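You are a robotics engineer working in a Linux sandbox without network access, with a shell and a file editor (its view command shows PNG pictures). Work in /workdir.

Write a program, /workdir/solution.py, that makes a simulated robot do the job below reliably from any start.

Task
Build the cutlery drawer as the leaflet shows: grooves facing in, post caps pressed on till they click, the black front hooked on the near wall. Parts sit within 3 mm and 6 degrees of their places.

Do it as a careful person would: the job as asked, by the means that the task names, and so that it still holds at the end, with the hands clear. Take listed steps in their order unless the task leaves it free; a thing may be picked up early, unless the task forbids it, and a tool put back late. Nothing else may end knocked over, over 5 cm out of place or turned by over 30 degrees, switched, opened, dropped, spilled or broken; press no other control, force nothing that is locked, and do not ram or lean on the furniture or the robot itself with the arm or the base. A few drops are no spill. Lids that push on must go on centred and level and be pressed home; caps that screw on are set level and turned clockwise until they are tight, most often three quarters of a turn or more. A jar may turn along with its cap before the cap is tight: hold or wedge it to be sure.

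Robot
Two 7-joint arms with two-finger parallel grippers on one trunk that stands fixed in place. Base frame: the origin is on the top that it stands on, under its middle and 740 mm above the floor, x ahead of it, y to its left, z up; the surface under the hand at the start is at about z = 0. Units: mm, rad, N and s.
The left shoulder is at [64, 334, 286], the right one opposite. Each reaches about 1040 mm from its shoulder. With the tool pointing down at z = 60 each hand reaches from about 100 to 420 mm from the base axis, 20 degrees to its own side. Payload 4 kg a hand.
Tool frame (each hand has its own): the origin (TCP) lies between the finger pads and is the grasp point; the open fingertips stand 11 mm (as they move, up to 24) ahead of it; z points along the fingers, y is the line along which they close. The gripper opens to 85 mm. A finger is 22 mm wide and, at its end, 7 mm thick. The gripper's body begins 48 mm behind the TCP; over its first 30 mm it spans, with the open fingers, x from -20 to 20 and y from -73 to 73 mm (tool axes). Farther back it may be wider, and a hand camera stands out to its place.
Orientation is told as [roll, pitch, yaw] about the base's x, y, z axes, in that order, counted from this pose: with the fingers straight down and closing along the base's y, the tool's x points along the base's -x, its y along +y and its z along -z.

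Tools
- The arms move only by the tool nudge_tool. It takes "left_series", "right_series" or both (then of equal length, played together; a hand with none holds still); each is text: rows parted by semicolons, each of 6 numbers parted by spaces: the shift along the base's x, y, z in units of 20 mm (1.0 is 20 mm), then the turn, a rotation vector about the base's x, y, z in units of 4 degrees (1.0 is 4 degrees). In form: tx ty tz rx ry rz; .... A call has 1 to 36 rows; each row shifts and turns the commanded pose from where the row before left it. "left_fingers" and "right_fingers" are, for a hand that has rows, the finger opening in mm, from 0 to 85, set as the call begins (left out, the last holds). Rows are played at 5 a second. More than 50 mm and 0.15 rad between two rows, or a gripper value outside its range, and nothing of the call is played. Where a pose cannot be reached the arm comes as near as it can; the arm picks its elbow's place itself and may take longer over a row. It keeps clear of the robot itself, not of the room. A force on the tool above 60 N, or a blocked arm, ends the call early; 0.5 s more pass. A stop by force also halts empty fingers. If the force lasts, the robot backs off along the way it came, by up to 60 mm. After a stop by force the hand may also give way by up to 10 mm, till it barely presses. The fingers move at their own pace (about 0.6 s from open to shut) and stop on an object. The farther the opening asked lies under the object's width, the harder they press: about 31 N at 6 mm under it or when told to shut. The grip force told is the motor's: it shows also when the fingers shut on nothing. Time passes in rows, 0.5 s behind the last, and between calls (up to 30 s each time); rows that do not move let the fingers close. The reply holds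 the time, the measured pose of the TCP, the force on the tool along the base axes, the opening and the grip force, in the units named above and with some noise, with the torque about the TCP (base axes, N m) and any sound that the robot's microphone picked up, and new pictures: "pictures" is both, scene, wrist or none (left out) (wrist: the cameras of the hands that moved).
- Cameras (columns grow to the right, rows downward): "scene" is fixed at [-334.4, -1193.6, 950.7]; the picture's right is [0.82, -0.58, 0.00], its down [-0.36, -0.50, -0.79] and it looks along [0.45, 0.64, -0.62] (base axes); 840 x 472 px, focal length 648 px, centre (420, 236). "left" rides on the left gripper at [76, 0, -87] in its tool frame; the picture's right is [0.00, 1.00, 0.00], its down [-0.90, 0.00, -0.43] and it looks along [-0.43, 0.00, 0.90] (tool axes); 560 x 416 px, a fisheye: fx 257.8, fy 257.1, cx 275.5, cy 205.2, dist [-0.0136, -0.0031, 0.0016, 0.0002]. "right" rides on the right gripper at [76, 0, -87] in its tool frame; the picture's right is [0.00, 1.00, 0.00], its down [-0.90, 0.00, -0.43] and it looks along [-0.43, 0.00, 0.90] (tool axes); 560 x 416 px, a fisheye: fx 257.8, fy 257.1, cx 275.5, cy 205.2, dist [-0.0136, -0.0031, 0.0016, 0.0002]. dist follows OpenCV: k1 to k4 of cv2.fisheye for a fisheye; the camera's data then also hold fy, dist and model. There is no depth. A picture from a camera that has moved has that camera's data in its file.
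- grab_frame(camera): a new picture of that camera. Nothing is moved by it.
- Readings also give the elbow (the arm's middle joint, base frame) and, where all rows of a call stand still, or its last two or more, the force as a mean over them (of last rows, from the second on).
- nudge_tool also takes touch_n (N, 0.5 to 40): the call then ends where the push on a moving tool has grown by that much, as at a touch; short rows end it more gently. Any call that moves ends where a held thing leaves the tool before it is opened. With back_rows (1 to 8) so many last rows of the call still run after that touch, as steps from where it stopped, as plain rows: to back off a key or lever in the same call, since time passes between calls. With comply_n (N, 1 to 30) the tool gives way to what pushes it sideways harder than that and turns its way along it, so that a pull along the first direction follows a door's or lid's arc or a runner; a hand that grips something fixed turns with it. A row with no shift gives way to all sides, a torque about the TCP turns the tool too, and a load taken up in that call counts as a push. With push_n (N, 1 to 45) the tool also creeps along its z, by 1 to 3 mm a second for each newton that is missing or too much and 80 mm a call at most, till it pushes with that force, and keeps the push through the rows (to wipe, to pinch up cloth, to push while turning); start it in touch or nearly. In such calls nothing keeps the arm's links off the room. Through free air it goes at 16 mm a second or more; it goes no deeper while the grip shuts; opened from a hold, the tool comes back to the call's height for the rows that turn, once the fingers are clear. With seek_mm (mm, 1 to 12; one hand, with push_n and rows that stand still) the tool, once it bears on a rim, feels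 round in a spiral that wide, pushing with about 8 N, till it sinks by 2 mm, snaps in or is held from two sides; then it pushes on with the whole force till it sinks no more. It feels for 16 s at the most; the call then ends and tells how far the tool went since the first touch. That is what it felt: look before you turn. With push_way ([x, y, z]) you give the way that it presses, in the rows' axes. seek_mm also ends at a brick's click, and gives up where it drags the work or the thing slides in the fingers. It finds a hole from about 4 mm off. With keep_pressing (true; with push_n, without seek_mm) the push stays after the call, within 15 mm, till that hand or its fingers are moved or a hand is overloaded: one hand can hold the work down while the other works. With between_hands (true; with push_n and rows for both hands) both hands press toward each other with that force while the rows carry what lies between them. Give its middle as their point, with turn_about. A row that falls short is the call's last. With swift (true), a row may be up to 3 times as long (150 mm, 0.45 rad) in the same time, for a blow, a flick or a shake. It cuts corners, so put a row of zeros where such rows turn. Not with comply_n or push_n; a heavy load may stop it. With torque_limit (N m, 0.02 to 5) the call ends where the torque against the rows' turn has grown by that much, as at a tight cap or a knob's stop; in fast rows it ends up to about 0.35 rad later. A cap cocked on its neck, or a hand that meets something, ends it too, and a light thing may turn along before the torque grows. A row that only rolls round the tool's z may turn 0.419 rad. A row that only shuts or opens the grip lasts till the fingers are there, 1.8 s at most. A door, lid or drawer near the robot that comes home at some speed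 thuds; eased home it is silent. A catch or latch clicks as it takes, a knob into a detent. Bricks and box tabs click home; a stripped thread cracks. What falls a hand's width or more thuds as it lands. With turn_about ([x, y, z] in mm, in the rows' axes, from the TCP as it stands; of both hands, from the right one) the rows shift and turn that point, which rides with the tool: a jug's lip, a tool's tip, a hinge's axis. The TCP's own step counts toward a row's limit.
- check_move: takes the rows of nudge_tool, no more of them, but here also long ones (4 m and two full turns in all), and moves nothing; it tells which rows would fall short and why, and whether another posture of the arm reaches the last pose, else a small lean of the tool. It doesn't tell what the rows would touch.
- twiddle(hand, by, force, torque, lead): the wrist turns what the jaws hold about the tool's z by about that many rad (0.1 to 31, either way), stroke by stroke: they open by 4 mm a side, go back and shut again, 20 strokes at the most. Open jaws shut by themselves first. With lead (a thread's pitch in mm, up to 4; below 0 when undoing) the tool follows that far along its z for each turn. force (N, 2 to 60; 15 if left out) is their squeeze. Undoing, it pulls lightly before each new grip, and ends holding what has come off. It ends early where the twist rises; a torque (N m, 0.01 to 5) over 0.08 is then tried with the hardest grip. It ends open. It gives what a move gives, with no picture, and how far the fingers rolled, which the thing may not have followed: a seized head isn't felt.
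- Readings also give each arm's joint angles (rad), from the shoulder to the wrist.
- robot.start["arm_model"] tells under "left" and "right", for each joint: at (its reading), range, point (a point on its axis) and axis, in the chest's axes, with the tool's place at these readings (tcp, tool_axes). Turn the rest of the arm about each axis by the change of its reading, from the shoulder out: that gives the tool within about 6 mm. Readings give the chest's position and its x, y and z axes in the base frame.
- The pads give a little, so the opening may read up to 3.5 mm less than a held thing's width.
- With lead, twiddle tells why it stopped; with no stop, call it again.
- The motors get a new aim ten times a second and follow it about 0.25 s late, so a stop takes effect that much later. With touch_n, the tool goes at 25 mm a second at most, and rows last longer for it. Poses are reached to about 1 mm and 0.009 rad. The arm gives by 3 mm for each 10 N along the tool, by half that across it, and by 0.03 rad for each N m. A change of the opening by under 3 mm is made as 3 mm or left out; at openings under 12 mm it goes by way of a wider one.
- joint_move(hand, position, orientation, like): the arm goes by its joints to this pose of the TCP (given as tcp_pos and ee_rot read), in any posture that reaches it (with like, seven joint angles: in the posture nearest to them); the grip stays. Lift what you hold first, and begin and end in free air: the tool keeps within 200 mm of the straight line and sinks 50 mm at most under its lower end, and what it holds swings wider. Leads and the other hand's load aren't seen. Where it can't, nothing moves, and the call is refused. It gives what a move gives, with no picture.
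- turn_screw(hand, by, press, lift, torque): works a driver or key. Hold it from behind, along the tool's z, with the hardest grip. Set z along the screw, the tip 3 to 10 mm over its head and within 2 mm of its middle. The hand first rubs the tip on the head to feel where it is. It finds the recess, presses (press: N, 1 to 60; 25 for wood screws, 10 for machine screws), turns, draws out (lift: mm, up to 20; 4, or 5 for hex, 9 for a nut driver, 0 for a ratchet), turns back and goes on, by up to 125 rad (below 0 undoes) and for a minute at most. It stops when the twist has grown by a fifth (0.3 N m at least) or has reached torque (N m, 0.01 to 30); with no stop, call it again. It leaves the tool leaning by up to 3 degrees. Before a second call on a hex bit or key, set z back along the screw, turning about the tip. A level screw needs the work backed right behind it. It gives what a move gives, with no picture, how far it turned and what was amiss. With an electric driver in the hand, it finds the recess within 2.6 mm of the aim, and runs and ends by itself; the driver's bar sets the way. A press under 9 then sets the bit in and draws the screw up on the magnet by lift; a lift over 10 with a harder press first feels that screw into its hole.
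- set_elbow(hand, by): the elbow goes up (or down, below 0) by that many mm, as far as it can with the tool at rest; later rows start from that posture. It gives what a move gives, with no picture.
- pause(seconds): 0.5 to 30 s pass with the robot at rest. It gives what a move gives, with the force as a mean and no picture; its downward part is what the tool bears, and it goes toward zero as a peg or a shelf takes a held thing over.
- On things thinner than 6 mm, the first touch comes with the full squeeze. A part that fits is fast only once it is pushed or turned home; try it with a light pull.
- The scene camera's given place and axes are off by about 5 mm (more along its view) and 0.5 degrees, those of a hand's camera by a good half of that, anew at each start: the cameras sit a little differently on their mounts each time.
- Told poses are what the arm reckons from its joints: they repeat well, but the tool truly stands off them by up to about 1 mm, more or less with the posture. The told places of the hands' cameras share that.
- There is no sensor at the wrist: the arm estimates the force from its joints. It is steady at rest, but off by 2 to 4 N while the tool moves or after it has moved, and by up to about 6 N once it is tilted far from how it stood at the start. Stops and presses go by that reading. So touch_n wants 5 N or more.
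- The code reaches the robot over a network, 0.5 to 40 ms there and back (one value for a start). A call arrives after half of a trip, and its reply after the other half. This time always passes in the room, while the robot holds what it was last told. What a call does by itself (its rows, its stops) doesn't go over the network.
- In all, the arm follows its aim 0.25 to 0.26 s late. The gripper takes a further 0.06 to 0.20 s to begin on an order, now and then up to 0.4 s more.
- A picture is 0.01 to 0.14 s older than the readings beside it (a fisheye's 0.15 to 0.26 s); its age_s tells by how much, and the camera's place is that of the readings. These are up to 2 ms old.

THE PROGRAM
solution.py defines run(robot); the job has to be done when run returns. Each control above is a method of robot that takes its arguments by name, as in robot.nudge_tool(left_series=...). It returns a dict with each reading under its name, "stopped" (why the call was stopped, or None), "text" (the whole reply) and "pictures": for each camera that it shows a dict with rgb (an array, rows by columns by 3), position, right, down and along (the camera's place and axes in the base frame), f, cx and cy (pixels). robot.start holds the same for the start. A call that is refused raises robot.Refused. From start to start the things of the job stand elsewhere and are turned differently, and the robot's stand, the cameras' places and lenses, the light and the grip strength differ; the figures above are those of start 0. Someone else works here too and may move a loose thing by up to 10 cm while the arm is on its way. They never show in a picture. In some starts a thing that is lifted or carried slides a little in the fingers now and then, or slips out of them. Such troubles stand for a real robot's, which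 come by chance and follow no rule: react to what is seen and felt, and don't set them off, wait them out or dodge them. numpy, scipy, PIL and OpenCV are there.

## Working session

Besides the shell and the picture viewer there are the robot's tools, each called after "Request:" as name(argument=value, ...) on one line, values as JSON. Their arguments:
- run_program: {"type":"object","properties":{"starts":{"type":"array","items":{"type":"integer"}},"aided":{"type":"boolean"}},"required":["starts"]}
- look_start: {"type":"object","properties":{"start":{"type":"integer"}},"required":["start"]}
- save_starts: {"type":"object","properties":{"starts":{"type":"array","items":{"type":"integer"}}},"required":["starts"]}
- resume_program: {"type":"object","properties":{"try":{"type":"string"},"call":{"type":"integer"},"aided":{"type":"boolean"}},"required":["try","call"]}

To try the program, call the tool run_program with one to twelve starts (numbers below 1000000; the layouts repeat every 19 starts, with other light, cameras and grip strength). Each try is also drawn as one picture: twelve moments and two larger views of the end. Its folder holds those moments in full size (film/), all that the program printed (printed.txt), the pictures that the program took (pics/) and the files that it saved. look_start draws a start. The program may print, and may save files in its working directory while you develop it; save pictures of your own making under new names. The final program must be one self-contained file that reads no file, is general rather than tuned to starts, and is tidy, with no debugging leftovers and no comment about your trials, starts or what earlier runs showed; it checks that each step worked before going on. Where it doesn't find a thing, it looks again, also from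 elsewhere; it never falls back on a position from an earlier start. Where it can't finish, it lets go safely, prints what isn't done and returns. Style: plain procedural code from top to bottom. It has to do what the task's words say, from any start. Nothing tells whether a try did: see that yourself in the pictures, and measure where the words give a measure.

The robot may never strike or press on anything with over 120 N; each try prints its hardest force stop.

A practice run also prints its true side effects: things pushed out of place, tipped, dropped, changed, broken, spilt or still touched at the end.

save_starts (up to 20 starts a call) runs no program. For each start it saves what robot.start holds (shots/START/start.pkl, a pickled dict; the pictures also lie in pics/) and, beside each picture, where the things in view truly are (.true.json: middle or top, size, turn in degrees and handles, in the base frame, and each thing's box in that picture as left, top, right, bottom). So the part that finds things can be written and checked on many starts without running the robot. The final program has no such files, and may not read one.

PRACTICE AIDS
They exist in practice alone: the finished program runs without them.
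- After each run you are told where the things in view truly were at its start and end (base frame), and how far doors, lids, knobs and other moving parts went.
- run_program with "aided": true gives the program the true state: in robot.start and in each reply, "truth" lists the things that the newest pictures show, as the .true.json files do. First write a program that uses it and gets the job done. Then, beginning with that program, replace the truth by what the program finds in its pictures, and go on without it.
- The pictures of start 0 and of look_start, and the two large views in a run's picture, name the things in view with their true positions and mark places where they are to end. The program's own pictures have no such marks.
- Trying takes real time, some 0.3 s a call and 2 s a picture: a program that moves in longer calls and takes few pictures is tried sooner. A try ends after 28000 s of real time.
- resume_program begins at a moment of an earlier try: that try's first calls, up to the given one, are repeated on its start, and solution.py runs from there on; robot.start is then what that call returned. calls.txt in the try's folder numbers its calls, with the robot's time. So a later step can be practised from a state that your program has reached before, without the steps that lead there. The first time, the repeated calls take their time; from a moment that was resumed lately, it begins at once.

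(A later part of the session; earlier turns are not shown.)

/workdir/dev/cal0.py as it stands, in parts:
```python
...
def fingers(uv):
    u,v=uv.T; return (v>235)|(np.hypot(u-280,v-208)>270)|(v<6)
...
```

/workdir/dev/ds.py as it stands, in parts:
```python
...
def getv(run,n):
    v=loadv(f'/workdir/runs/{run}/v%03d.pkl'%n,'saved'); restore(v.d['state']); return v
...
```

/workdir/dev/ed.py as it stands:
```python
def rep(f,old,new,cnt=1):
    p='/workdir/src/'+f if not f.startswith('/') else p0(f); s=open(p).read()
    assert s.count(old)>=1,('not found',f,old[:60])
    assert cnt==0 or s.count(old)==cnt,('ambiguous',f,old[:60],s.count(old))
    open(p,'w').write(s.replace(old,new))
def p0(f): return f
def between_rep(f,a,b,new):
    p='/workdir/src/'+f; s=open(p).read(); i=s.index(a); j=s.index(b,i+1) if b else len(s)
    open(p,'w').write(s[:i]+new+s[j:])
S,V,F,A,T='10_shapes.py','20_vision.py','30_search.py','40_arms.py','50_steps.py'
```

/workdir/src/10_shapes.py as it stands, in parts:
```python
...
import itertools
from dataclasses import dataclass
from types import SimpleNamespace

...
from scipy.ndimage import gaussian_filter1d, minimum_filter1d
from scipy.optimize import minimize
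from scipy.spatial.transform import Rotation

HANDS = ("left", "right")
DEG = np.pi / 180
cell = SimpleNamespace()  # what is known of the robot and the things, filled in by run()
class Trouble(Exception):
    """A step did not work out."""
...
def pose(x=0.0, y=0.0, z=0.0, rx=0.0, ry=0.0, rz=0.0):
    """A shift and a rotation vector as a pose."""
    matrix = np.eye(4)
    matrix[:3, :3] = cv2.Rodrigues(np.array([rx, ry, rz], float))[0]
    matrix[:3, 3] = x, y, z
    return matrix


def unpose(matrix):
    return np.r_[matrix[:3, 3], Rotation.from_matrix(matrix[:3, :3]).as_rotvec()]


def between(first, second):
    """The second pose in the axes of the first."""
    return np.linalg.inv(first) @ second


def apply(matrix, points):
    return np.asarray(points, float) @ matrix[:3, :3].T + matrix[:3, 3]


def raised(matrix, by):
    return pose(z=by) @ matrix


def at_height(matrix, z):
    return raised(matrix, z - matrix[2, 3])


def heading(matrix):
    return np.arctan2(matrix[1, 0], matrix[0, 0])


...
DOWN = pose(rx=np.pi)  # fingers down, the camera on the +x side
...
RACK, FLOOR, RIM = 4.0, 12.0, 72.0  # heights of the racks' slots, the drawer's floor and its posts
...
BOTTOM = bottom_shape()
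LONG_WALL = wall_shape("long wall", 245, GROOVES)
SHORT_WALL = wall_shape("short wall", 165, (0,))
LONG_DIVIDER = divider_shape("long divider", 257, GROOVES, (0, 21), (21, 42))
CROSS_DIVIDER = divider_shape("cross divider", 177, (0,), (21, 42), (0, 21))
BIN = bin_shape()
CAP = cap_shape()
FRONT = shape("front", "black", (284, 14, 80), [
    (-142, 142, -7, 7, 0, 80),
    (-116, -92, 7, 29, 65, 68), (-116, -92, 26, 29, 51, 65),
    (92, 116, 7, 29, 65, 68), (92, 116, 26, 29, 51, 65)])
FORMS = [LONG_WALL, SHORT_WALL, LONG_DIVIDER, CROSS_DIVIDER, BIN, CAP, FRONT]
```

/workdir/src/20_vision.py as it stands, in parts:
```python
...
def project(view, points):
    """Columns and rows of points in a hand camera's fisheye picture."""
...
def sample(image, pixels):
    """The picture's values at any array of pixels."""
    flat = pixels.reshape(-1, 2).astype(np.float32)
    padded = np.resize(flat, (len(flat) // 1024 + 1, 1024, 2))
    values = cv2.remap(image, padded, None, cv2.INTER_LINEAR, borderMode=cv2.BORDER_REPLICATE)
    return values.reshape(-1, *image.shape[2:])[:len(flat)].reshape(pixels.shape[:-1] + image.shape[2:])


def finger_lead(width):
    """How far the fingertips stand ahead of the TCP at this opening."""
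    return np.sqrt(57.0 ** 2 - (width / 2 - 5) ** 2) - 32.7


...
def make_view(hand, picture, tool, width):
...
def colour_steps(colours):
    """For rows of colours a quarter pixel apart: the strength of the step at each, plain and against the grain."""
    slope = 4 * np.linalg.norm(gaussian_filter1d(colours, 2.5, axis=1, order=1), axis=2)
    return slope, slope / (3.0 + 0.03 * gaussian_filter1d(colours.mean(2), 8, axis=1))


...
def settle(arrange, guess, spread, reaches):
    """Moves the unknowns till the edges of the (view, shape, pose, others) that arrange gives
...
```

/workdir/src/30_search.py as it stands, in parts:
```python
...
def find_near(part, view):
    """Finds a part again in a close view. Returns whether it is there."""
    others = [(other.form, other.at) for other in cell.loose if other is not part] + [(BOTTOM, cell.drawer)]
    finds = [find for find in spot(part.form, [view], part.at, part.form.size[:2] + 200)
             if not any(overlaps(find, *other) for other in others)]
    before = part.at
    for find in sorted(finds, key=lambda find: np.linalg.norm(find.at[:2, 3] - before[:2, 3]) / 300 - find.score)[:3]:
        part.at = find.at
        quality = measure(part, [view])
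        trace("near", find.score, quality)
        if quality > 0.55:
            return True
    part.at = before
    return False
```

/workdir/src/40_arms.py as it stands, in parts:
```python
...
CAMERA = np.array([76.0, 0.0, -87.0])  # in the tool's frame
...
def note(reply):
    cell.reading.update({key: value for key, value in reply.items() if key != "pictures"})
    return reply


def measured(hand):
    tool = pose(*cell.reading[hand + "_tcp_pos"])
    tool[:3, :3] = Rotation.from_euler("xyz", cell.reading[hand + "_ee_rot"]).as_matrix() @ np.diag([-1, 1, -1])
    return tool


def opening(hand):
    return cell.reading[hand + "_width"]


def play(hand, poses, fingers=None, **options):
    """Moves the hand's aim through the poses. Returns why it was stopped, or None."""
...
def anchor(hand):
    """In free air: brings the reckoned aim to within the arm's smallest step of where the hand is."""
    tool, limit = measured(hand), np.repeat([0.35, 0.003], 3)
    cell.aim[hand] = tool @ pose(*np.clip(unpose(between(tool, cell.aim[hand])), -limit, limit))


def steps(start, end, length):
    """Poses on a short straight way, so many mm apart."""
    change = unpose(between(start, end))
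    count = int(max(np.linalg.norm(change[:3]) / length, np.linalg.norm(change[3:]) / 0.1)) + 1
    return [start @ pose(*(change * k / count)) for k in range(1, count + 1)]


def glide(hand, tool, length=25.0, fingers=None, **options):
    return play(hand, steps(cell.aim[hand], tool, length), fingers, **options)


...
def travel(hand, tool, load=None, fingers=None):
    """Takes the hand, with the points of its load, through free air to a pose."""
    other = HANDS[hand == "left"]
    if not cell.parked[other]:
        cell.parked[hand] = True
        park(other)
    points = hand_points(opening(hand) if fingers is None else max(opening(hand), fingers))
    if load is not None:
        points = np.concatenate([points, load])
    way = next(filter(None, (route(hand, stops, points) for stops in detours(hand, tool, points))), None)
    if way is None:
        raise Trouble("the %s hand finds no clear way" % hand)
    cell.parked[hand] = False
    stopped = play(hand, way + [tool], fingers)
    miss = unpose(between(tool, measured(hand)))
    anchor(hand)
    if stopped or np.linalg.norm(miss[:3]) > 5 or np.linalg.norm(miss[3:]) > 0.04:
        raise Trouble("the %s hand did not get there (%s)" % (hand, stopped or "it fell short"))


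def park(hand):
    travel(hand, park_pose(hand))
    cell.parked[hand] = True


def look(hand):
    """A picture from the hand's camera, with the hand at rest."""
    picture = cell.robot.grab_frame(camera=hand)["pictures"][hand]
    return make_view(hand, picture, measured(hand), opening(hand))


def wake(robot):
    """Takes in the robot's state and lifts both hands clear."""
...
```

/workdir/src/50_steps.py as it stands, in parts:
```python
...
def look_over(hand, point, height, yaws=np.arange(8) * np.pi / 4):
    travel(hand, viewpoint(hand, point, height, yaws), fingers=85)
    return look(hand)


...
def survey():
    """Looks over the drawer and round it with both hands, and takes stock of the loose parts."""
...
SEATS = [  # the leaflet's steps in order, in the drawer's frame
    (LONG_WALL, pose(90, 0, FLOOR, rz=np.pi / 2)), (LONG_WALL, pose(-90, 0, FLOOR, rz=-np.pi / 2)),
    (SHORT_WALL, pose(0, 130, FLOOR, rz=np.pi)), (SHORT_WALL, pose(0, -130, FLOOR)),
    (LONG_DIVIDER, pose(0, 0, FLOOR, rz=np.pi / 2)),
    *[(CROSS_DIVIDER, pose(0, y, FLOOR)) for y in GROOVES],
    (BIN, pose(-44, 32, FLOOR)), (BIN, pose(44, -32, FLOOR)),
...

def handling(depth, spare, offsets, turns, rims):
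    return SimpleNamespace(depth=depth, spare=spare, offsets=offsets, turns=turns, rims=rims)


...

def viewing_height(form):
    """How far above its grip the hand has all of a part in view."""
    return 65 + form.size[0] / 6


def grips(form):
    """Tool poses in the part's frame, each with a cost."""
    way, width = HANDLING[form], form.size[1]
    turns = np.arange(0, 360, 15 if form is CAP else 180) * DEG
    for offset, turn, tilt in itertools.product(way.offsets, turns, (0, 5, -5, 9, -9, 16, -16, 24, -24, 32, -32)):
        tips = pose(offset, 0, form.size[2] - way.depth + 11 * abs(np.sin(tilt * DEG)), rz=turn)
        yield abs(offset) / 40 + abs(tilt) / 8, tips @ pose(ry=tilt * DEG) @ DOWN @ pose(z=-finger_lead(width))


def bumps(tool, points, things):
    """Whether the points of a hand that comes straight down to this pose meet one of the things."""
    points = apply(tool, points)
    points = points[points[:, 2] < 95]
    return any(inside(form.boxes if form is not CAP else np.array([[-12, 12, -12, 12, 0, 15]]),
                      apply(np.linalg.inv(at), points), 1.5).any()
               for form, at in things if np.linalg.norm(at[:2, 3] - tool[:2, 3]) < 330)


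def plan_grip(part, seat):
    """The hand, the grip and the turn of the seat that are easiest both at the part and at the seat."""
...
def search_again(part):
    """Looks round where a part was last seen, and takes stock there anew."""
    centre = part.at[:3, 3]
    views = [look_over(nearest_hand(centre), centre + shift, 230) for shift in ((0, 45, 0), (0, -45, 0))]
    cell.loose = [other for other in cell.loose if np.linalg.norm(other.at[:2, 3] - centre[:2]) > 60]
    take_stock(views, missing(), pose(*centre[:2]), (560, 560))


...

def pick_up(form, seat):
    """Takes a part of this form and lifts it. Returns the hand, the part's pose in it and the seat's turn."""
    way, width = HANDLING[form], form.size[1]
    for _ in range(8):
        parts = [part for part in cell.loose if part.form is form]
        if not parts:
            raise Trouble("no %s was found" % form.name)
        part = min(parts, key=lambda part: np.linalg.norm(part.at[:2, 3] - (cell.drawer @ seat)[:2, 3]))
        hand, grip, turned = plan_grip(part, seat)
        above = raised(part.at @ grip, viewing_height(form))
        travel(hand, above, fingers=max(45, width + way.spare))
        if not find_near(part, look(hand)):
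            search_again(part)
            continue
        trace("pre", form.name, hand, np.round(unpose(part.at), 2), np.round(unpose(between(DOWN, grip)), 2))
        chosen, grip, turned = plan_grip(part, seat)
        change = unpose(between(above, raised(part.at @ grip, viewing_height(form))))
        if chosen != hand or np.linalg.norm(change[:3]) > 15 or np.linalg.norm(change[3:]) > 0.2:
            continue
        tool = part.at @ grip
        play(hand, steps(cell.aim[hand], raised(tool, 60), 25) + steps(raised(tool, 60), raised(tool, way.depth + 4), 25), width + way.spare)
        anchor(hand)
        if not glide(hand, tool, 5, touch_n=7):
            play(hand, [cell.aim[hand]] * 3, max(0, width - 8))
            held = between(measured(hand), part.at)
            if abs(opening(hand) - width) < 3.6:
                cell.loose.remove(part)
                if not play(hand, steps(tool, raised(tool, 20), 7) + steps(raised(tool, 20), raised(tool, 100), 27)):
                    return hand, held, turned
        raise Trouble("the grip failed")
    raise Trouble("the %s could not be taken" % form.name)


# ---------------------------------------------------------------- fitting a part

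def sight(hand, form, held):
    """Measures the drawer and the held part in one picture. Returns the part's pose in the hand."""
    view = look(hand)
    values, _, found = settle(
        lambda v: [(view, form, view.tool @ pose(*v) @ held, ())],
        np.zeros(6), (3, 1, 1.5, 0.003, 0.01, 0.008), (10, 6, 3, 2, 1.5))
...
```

```bash
cd /workdir && cat > /tmp/e.py <<'E'
exec(open('dev/ed.py').read())
rep(S,"from dataclasses import dataclass\n","from dataclasses import dataclass, replace\n")
rep(S,"from scipy.optimize import minimize\n","")
rep(S,"FORMS = [LONG_WALL, SHORT_WALL, LONG_DIVIDER, CROSS_DIVIDER, BIN, CAP, FRONT]","BOARDS = [LONG_WALL, SHORT_WALL, LONG_DIVIDER, CROSS_DIVIDER]\nFORMS = BOARDS + [BIN, CAP, FRONT]")
rep(F,"if quality > 0.55:","if quality > (0.4 if part.form is CAP else 0.55):")
rep(A,'''    picture = cell.robot.grab_frame(camera=hand)["pictures"][hand]
    return make_view(hand, picture, measured(hand), opening(hand))''','''    reply = note(cell.robot.nudge_tool(**{hand + "_series": "0 0 0 0 0 0"}, pictures="wrist"))
    return make_view(hand, reply["pictures"][hand], measured(hand), opening(hand))''')
rep(A,"stopped = play(hand, way + [tool], fingers)","stopped = play(hand, way, fingers)")
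between_rep(T,"def handling(","def viewing_height",'''def handling(depth, spare, offsets, tilt, turns, rims):
    return SimpleNamespace(depth=depth, spare=spare, offsets=offsets, tilt=tilt, turns=turns, rims=rims)


# For each form: how far down the fingertips take it and how much wider they open; where along it they may
# take it (towards the camera, best first) and at what tilt the camera has its ends or grooves in view;
# in how many turns it fits its seat; and the heights of its foot at which it has something to enter.
HANDLING = {
    LONG_WALL: handling(26, 18, (0, 12, -12), 0, 1, (RIM,)),
    SHORT_WALL: handling(24, 18, (-6, -14, 8), 0, 1, (RIM,)),
    LONG_DIVIDER: handling(24, 20, (0, 12, -12), 0, 2, (RIM,)),
    CROSS_DIVIDER: handling(22, 20, (17, -17), 9, 2, (RIM,)),
    BIN: handling(12, 16, (0, 15, -15), 0, 2, (RIM, 54)),
    CAP: handling(12, 16, (0,), 0, 12, (80,)),
    FRONT: handling(12, 20, (0, 15, -15, 30, -30), 0, 1, (21,))}


''')
between_rep(T,"def grips(form)","def bumps",'''def grips(form):
    """Tool poses in the part's frame, each with a cost."""
    way, width = HANDLING[form], form.size[1]
    turns = np.arange(0, 360, 15 if form is CAP else 180) * DEG
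    for (rank, offset), turn, tilt in itertools.product(enumerate(way.offsets), turns, TILTS):
        tips = pose(rz=turn) @ pose(offset, 0, form.size[2] - way.depth + 11 * abs(np.sin(tilt * DEG)), ry=tilt * DEG)
        yield 1.2 * np.sqrt(rank) + abs(tilt - way.tilt) / 8, tips @ DOWN @ pose(z=-finger_lead(width))


''')
rep(T,"def viewing_height","TILTS = (0, 5, -5, 9, -9, 16, -16, 24, -24, 32, -32)\n\n\ndef viewing_height")
rep(T,"(21,))}\n\n\nTILTS","(21,))}\nTILTS")
between_rep(T,"def pick_up(",None,'''def pick_up(form, seat):
    """Takes a part of this form and lifts it. Returns the load: what is held, how, and where it is to go."""
    way, width = HANDLING[form], form.size[1]
    for _ in range(8):
        parts = [part for part in cell.loose if part.form is form]
        if not parts:
            raise Trouble("no %s was found" % form.name)
        part = min(parts, key=lambda part: np.linalg.norm(part.at[:2, 3] - (cell.drawer @ seat)[:2, 3]))
        hand, grip, turned = plan_grip(part, seat)
        above = raised(part.at @ grip, viewing_height(form))
        travel(hand, above, fingers=max(45, width + way.spare))
        if not find_near(part, look(hand)):
            search_again(part)
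            continue
        trace("pre", form.name, hand, np.round(unpose(part.at), 2), np.round(unpose(between(DOWN, grip)), 2))
        chosen, grip, turned = plan_grip(part, seat)
        change = unpose(between(above, raised(part.at @ grip, viewing_height(form))))
        if chosen != hand or np.linalg.norm(change[:3]) > 15 or np.linalg.norm(change[3:]) > 0.2:
            continue
        tool = part.at @ grip
        ready = [raised(tool, 60), raised(tool, way.depth + 4)]
        play(hand, steps(cell.aim[hand], ready[0], 25) + steps(*ready, 25), width + way.spare)
        anchor(hand)
        if glide(hand, tool, 5, touch_n=7):
            raise Trouble("the fingers met something on their way to the %s" % form.name)
        play(hand, [tool] * 3, max(0, width - 8))
        miss = unpose(between(tool, measured(hand))) * (1, 0, 1, 0, 1, 0)  # the jaws centre it sideways
        cell.load = SimpleNamespace(hand=hand, form=form, held=np.linalg.inv(grip @ pose(*miss)), seat=turned,
                                    drawer=cell.drawer, origin=measured(hand))
        cell.loose.remove(part)
        carry(cell.load, steps(tool, raised(tool, 20), 7) + steps(raised(tool, 20), raised(tool, 100), 27))
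        return cell.load
    raise Trouble("the %s could not be taken" % form.name)


def holds(load):
    return abs(opening(load.hand) - load.form.size[1]) < 3.6


def carry(load, poses, **options):
    """Moves the hand that has a load, and checks that it still has it."""
    stopped = play(load.hand, poses, **options)
    if not holds(load):
        raise Trouble("the %s is not in the fingers" % load.form.name)
    return stopped


def tool_for(load, local):
    """The tool's pose that gives the load this pose in the drawer's frame."""
    return load.drawer @ local @ np.linalg.inv(load.held)


def bring(load, local, length=5.0, **options):
    return carry(load, steps(cell.aim[load.hand], tool_for(load, local), length), **options)


def foot(load):
    """The height of the load's foot."""
    return between(load.drawer, measured(load.hand) @ load.held)[2, 3]


# ---------------------------------------------------------------- measuring over the drawer

def sight_drawer(view, others):
    """The drawer's pose as this view sees it, and where the built boards stand within their play."""
    def placed(values):
        drawer, shifts = cell.drawer @ pose(*values[:6]), values[6:].reshape(-1, 2)
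        return [(BOTTOM, drawer)] + [(form, drawer @ seat @ pose(*shift)) for (form, seat), shift in zip(cell.built, shifts)]

    def arrange(values):
        things = placed(values)
        return [(view, form, at, [other for other in things + others if other[1] is not at])
                for form, at in things if form in BOARDS + [BOTTOM]]

    spread = [2, 2, 1.5, 0.002, 0.002, 0.008] + [play * (form in BOARDS) for form, _ in cell.built for play in (0.8, 0.4)]
    values, _, found = settle(arrange, np.zeros(len(spread)), spread, (8, 5, 3, 2, 1.5))
    trace("drawer", np.round(values[:3], 1), np.round(values[3:6] / DEG, 2), len(found), round(found.mean(), 2), np.round(values[6:14], 1))
    if found.mean() < 0.4:
        raise Trouble("the drawer is not clearly seen")
    return placed(values)


def first_step(view, at, edges):
    """How far along a board's x from the points of one of its cross edges its top face first ends."""
    points, outward = edges[:, 0], (edges[0, 2] + edges[0, 3]) * (1, 1, 0)
    scale = np.linalg.norm(np.diff(project(view, apply(at, [points[0], points[0] + outward])), axis=0))
    shifts = np.arange(-120, 121) / 4 / scale
    colours = sample(view.rgb, project(view, apply(at, points[:, None] + shifts[:, None] * outward)))
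    contrast = colour_steps(colours.mean(0)[None])[1][0]
    capped = np.minimum(contrast, 2.5)
    peaks = (contrast[12:-1] >= contrast[11:-2]) & (contrast[12:-1] > contrast[13:])
    merit = peaks * (capped[12:-1] - np.maximum.accumulate(capped)[:-13])
    best = 12 + merit.argmax()
    best += contrast[best:best + 14].argmax() if contrast[best:best + 14].max() > 3 * contrast[best] else 0
    return shifts[best] * outward[0]


def cross_edges(load):
    """The edges across a held board's top: the one under the camera and the one behind the fingers."""
    edges = load.form.edges
    edges = edges[(edges[:, 0, 2] == load.form.size[2]) & (edges[:, 1, 1] != 0)]
    eye, grip = apply(np.linalg.inv(load.held), [CAMERA, (0, 0, 0)])[:, 0]
    x, faces_eye = edges[:, 0, 0], (edges[:, 2, 0] + edges[:, 3, 0]) * (eye - edges[:, 0, 0]) > 0
    behind = (grip - x) * np.sign(eye - grip)
    costs = np.abs(x - eye) + 20 * faces_eye, np.where(faces_eye | (behind < 40), np.inf, behind)
    return [edges[x == x[cost.argmin()]] for cost in costs]


def sight_load(load, view):
    """Measures how the load sits in the fingers."""
    form, spread = load.form, (3, 1, 2, 0.002, 0.04 if load.form is BIN else 0.004, 0.008)
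    if form in BOARDS:
        edges = form.edges[(form.edges[:, 0, 2] == form.size[2]) & (form.edges[:, 1, 0] != 0)]
        form, spread = replace(form, edges=edges[np.abs(edges[:, 0, 1]) == form.size[1] / 2]), (0, 1, 0, 0, 0, 0.008)
    values, _, found = settle(lambda v: [(view, form, view.tool @ pose(*v) @ load.held, ())],
                              np.zeros(6), spread, (6, 4, 3, 2) if form.name != BIN.name else (14, 8, 4, 2))
    load.held = pose(*values) @ load.held
    shift = 0
    if load.form in BOARDS:
        shift = first_step(view, view.tool @ load.held, cross_edges(load)[0])
        load.held = load.held @ pose(shift)
    trace("held", np.round(values[:3], 2), np.round(values[3:] / DEG, 2), len(found), round(found.mean(), 2), "shift", shift * np.sign(load.held[0, 0]))


def sag(load, view):
    """How much lower than reckoned the load's end behind the fingers lies."""
    at = view.tool @ load.held
    if load.form not in BOARDS:
        values = settle(lambda v: [(view, load.form, view.tool @ pose(*v) @ load.held, ())],
                        np.zeros(6), (0.5, 0.5, 0.5, 0, 0.08 * (load.form is BIN), 0), (14, 8, 4, 2))[0]
        return values[4] * load.form.size[0] / 2
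    edges = cross_edges(load)[1]
    ray = apply(np.linalg.inv(at), view.camera[:3, 3]) - edges[0, 0]
    shift = first_step(view, at, edges)
    return shift * ray[2] / (ray[0] - shift)


# ---------------------------------------------------------------- fitting a part

def line_up(load, things):
    """The load's seat; for a divider, moved so that its ends are over the grooves as the walls now stand."""
    if load.form.colour != "brown":
        return load.seat
    walls = [(seat, between(load.drawer, at)) for (form, seat), (_, at) in zip(cell.built, things[1:]) if form.cuts]
    ends = []
    for end in apply(load.seat, np.outer((-0.5, 0.5), load.form.size * (1, 0, 0))):
        seat, at = min(walls, key=lambda wall: abs(apply(np.linalg.inv(wall[0]), end)[1]))
        ends.append(apply(at @ np.linalg.inv(seat), end))
    along = ends[1] - ends[0]
    return pose(*np.mean(ends, 0), rz=np.arctan2(along[1], along[0]))


def level(load, shift):
    """Sets a board that has slid or swung in the fingers down beside its seat, which levels it at a known height."""
    inward = -np.sign(load.seat[:3, 3] @ load.seat[:3, 1]) or 1.0
    beside = at_height(load.seat, RIM) @ pose(0, 11 * inward)
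    bring(load, raised(beside, 23) @ pose(shift), 12)
    if not bring(load, raised(beside, -18) @ pose(shift), 4, touch_n=13):
        raise Trouble("the %s did not come to rest on the rim" % load.form.name)
    rest = between(load.drawer, measured(load.hand) @ load.held)
    rest = pose(*rest[:2, 3], RIM, rz=heading(rest))
    trace("levelled", foot(load) - RIM)
    load.held = between(measured(load.hand), load.drawer @ rest)
    bring(load, raised(rest, 23), 12)


def wiggle(load, start, drop, size):
    """Lets the load feel its way down by so much, swaying along, across and about the vertical."""
    poses = []
    for k in range(1, 31):
        fade, down = size * min(1, (30 - k) / 6), np.interp(k, (0, 24, 30), (0, 0.6 * drop, drop))
        sway = fade * np.array([1.7 * np.sin(1.05 * k), 0.9 * np.sin(1.7 * k), 0.6 * np.sin(0.65 * k)])
        poses.append(tool_for(load, raised(start, -down) @ pose(*sway[:2], rz=sway[2] / max(80, load.form.size[0] / 2))))
    carry(load, poses)


def hover(load):
    """The pose over the seat from which the load is measured; the front keeps clear of the posts."""
    return at_height(load.seat, 95 if load.form in BOARDS else 102) @ pose(0, -3.5 * (load.form is FRONT))


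def enter(load):
    """Gets the load's foot past the rims of its seat, and tries again where one end is caught."""
    form, levelled = load.form, load.form not in BOARDS
    for size in (1.0, 1.0, 1.3, 1.6, 1.3, 1.0):
        view = look(load.hand)
        sight_load(load, view)
        things = sight_drawer(view, [(form, view.tool @ load.held)])
        load.drawer, before, swing = things[0][1], sag(load, view), 0.0
        trace("sag", before)
        if levelled or abs(before) < 3:
            for rim in HANDLING[form].rims:
                entry = at_height(line_up(load, things), rim + 1.5)
                bring(load, raised(entry, 3) @ pose(0, -3.5 * (form is FRONT)), touch_n=12)
                anchor(load.hand)
                bring(load, entry)
                wiggle(load, entry, 10.5, size)
                swing = sag(load, look(load.hand)) - before
                trace("entered", rim, foot(load) - rim, "swing", swing)
                if foot(load) + 0.85 * abs(swing) > rim - 4:
                    break
            else:
                return
            bring(load, raised(entry, 5))
            bring(load, hover(load), 12)
        if form in BOARDS:
            level(load, -np.clip(0.3 * swing, -3.5, 3.5) * np.sign(load.held[0, 0]))
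            levelled = True
        bring(load, hover(load), 12)
    raise Trouble("the %s does not go into its place" % form.name)


def push_home(load):
    """Lowers the load till it rests, and feels on where that is above its seat."""
    for size in (0.8, 1.0, 1.4, 1.0, 1.4):
        stopped = foot(load) > load.seat[2, 3] + 6 and bring(load, raised(load.seat, 4), touch_n=12)
        if not stopped:
            bring(load, raised(load.seat, -3), 2, touch_n=10)
        trace("seated", foot(load) - load.seat[2, 3])
        if foot(load) < load.seat[2, 3] + 3:
            return
        wiggle(load, at_height(load.seat, foot(load)), 6, size)
    raise Trouble("the %s does not go all the way down" % load.form.name)


def press_on(load):
    """Finds the peg with the cap and presses the cap on till it clicks."""
    view = look(load.hand)
    load.drawer = sight_drawer(view, [(CAP, view.tool @ load.held)])[0][1]
    bring(load, at_height(load.seat, 85), touch_n=10)
    anchor(load.hand)
    bring(load, at_height(load.seat, 80.5), 2, touch_n=7)
    for force in (32, 42):
        play(load.hand, [cell.aim[load.hand]] * 5, push_n=force, seek_mm=5, push_way=[0, 0, -1])
        cell.aim[load.hand] = measured(load.hand)
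        trace("pressed", foot(load) - RIM, np.round(between(load.drawer @ load.seat, measured(load.hand) @ load.held)[:2, 3], 1))
        if "snap" in cell.reading["text"] or "click" in cell.reading["text"]:
            return
    raise Trouble("the post cap did not click")


def let_go(load):
    hand, tool = load.hand, measured(load.hand)
    play(hand, [tool] * 3, load.form.size[1] + HANDLING[load.form].spare)
    glide(hand, raised(tool, 40), 14)
    anchor(hand)
    cell.load = None


def seated(hand, form, seat):
    """Looks at a fitted part from the side of it. Returns whether it is in its seat."""
    across = seat[:3, 1] * (-np.sign(seat[:3, 3] @ seat[:3, 1]) or 1.0)
    view = look_over(hand, apply(cell.drawer, seat[:3, 3] + 70 * across), 200, heading(cell.aim[hand]) + np.arange(8) * np.pi / 4)
    things = sight_drawer(view, [(form, cell.drawer @ seat)])
    values, _, found = settle(lambda v: [(view, form, things[0][1] @ seat @ pose(*v), things)],
                              np.zeros(6), (1, 0.7, 3, 0.003, 0.02, 0.005), (6, 4, 3, 2, 1.5))
    trace("built", np.round(values[:3], 1), np.round(values[3:] / DEG, 2), len(found), round(found.mean(), 2))
    return found.mean() > 0.3


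def fit_part(form, seat):
    load = pick_up(form, seat)
    travel(load.hand, tool_for(load, hover(load)), apply(load.held, form.edges[::5, 0]))
    if form is CAP:
        press_on(load)
    else:
        enter(load)
        push_home(load)
    let_go(load)
    if not seated(load.hand, form, load.seat):
        raise Trouble("the %s is not seen in its place" % form.name)
    cell.built.append((form, load.seat))


def run(robot):
    wake(robot)
    cell.built, cell.loose, cell.white, cell.load = [], [], {}, None
    try:
        survey()
        for form, seat in SEATS:
            fit_part(form, seat)
    except Trouble as trouble:
        print("Not done:", trouble)
        return
    for hand in HANDS:
        park(hand)
''')
E
python /tmp/e.py; cat > /tmp/a.py <<'E'
exec(open('dev/ds.py').read())
for run in ('011_start0','011_start1','011_start16'):
    for fn in sorted(glob.glob(f'runs/{run}/v*.pkl')):
        d=pickle.load(open(fn,'rb'))
        if d['tag']!='sight' or d['form'] in ('post cap',): continue
        v=getv(run,int(fn[-7:-4])); f=[f for f in FORMS if f.name==v.d['form']][0]
        L=SimpleNamespace(form=f,held=v.d['held'],hand=v.hand)
        print(run[4:],v.n,f.name,end=' '); T=trace
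        def trace(*a): print(*[round(float(x),2) if isinstance(x,float) else x for x in a],end=' ')
        sight_load(L,v); print('sag %.1f'%sag(L,v))
E
python /tmp/a.py
```

```text
start0 16 long wall held [ 0.   -0.47  0.  ] [0.   0.   0.03] 84 0.93 shift 0.99 sag -0.2
start0 19 long wall held [0.   1.42 0.  ] [0.   0.   0.25] 86 0.9 shift 1.27 sag 0.2
start0 22 short wall held [ 0.   -0.63  0.  ] [0.   0.   0.29] 75 0.6 shift -1.18 sag -0.8
start0 25 short wall held [0.   0.43 0.  ] [0.   0.   0.01] 74 0.82 shift -1.22 sag -0.2
start0 28 long divider held [0.   0.17 0.  ] [ 0.    0.   -0.22] 79 0.97 shift -0.0 sag -1.5
start0 31 cross divider held [ 0.  -0.9  0. ] [0.   0.   0.47] 59 0.49 shift -0.89 sag 16.3
start0 34 cross divider held [ 0.   -0.74  0.  ] [ 0.    0.   -0.32] 60 0.95 shift 0.0 sag 5.2
start0 37 cross divider held [ 0.   -0.42  0.  ] [ 0.    0.   -0.05] 61 0.77 shift 1.87 sag 5.2
start0 49 bin held [-1.25  0.25  0.99] [-0.01 -0.65 -0.59] 101 0.64 shift -0.0 sag -0.0
start0 55 bin held [0.43 0.98 3.09] [ 0.   -1.75  0.09] 108 0.71 shift -0.0 sag -0.0
start1 16 long wall held [ 0. -1.  0.] [0.   0.   0.01] 79 0.76 shift -0.08 sag -0.7
start1 19 long wall held [ 0.   -0.74  0.  ] [0.   0.   0.15] 80 0.68 shift 2.3 sag -0.5
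start1 22 short wall held [ 0.   -0.97  0.  ] [0.   0.   0.18] 72 0.89 shift -0.61 sag 1.2
start1 25 short wall held [ 0.   -0.93  0.  ] [0.   0.   0.01] 76 1.0 shift 0.54 sag -0.0
start1 28 long divider held [ 0.   -0.61  0.  ] [0.   0.   0.29] 78 0.9 shift 1.47 sag 0.9
start1 31 cross divider held [ 0.   -1.14  0.  ] [0.   0.   0.08] 71 0.82 shift -0.08 sag 7.9
start1 34 cross divider held [ 0.   -0.93  0.  ] [ 0.  0. -0.] 70 0.9 shift 0.08 sag 8.2
start1 37 cross divider held [ 0.   -0.49  0.  ] [0.   0.   0.45] 89 0.56 shift -9.24 sag -3.7
start16 16 long wall held [ 0.   -0.74  0.  ] [0.   0.   0.04] 88 0.76 shift 0.15 sag -0.2
start16 19 long wall held [0.   1.25 0.  ] [0.   0.   0.11] 88 0.89 shift -0.31 sag 1.7
start16 22 short wall held [0.   0.72 0.  ] [0.   0.   0.03] 77 0.91 shift 0.23 sag 27.4
start16 25 short wall held [0.  0.3 0. ] [0.   0.   0.22] 79 0.97 shift 0.08 sag -0.6
start16 28 long divider held [0.   1.36 0.  ] [0.   0.   0.14] 86 0.95 shift -0.0 sag -1.1
start16 31 cross divider held [0.   1.11 0.  ] [ 0.    0.   -0.12] 71 0.85 shift -0.98 sag 5.5
start16 34 cross divider held [0.   0.54 0.  ] [0.   0.   0.02] 72 0.92 shift -1.99 sag 5.8
start16 37 cross divider held [0.   0.36 0.  ] [ 0.    0.   -0.23] 81 0.64 shift -5.12 sag -8.6
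```

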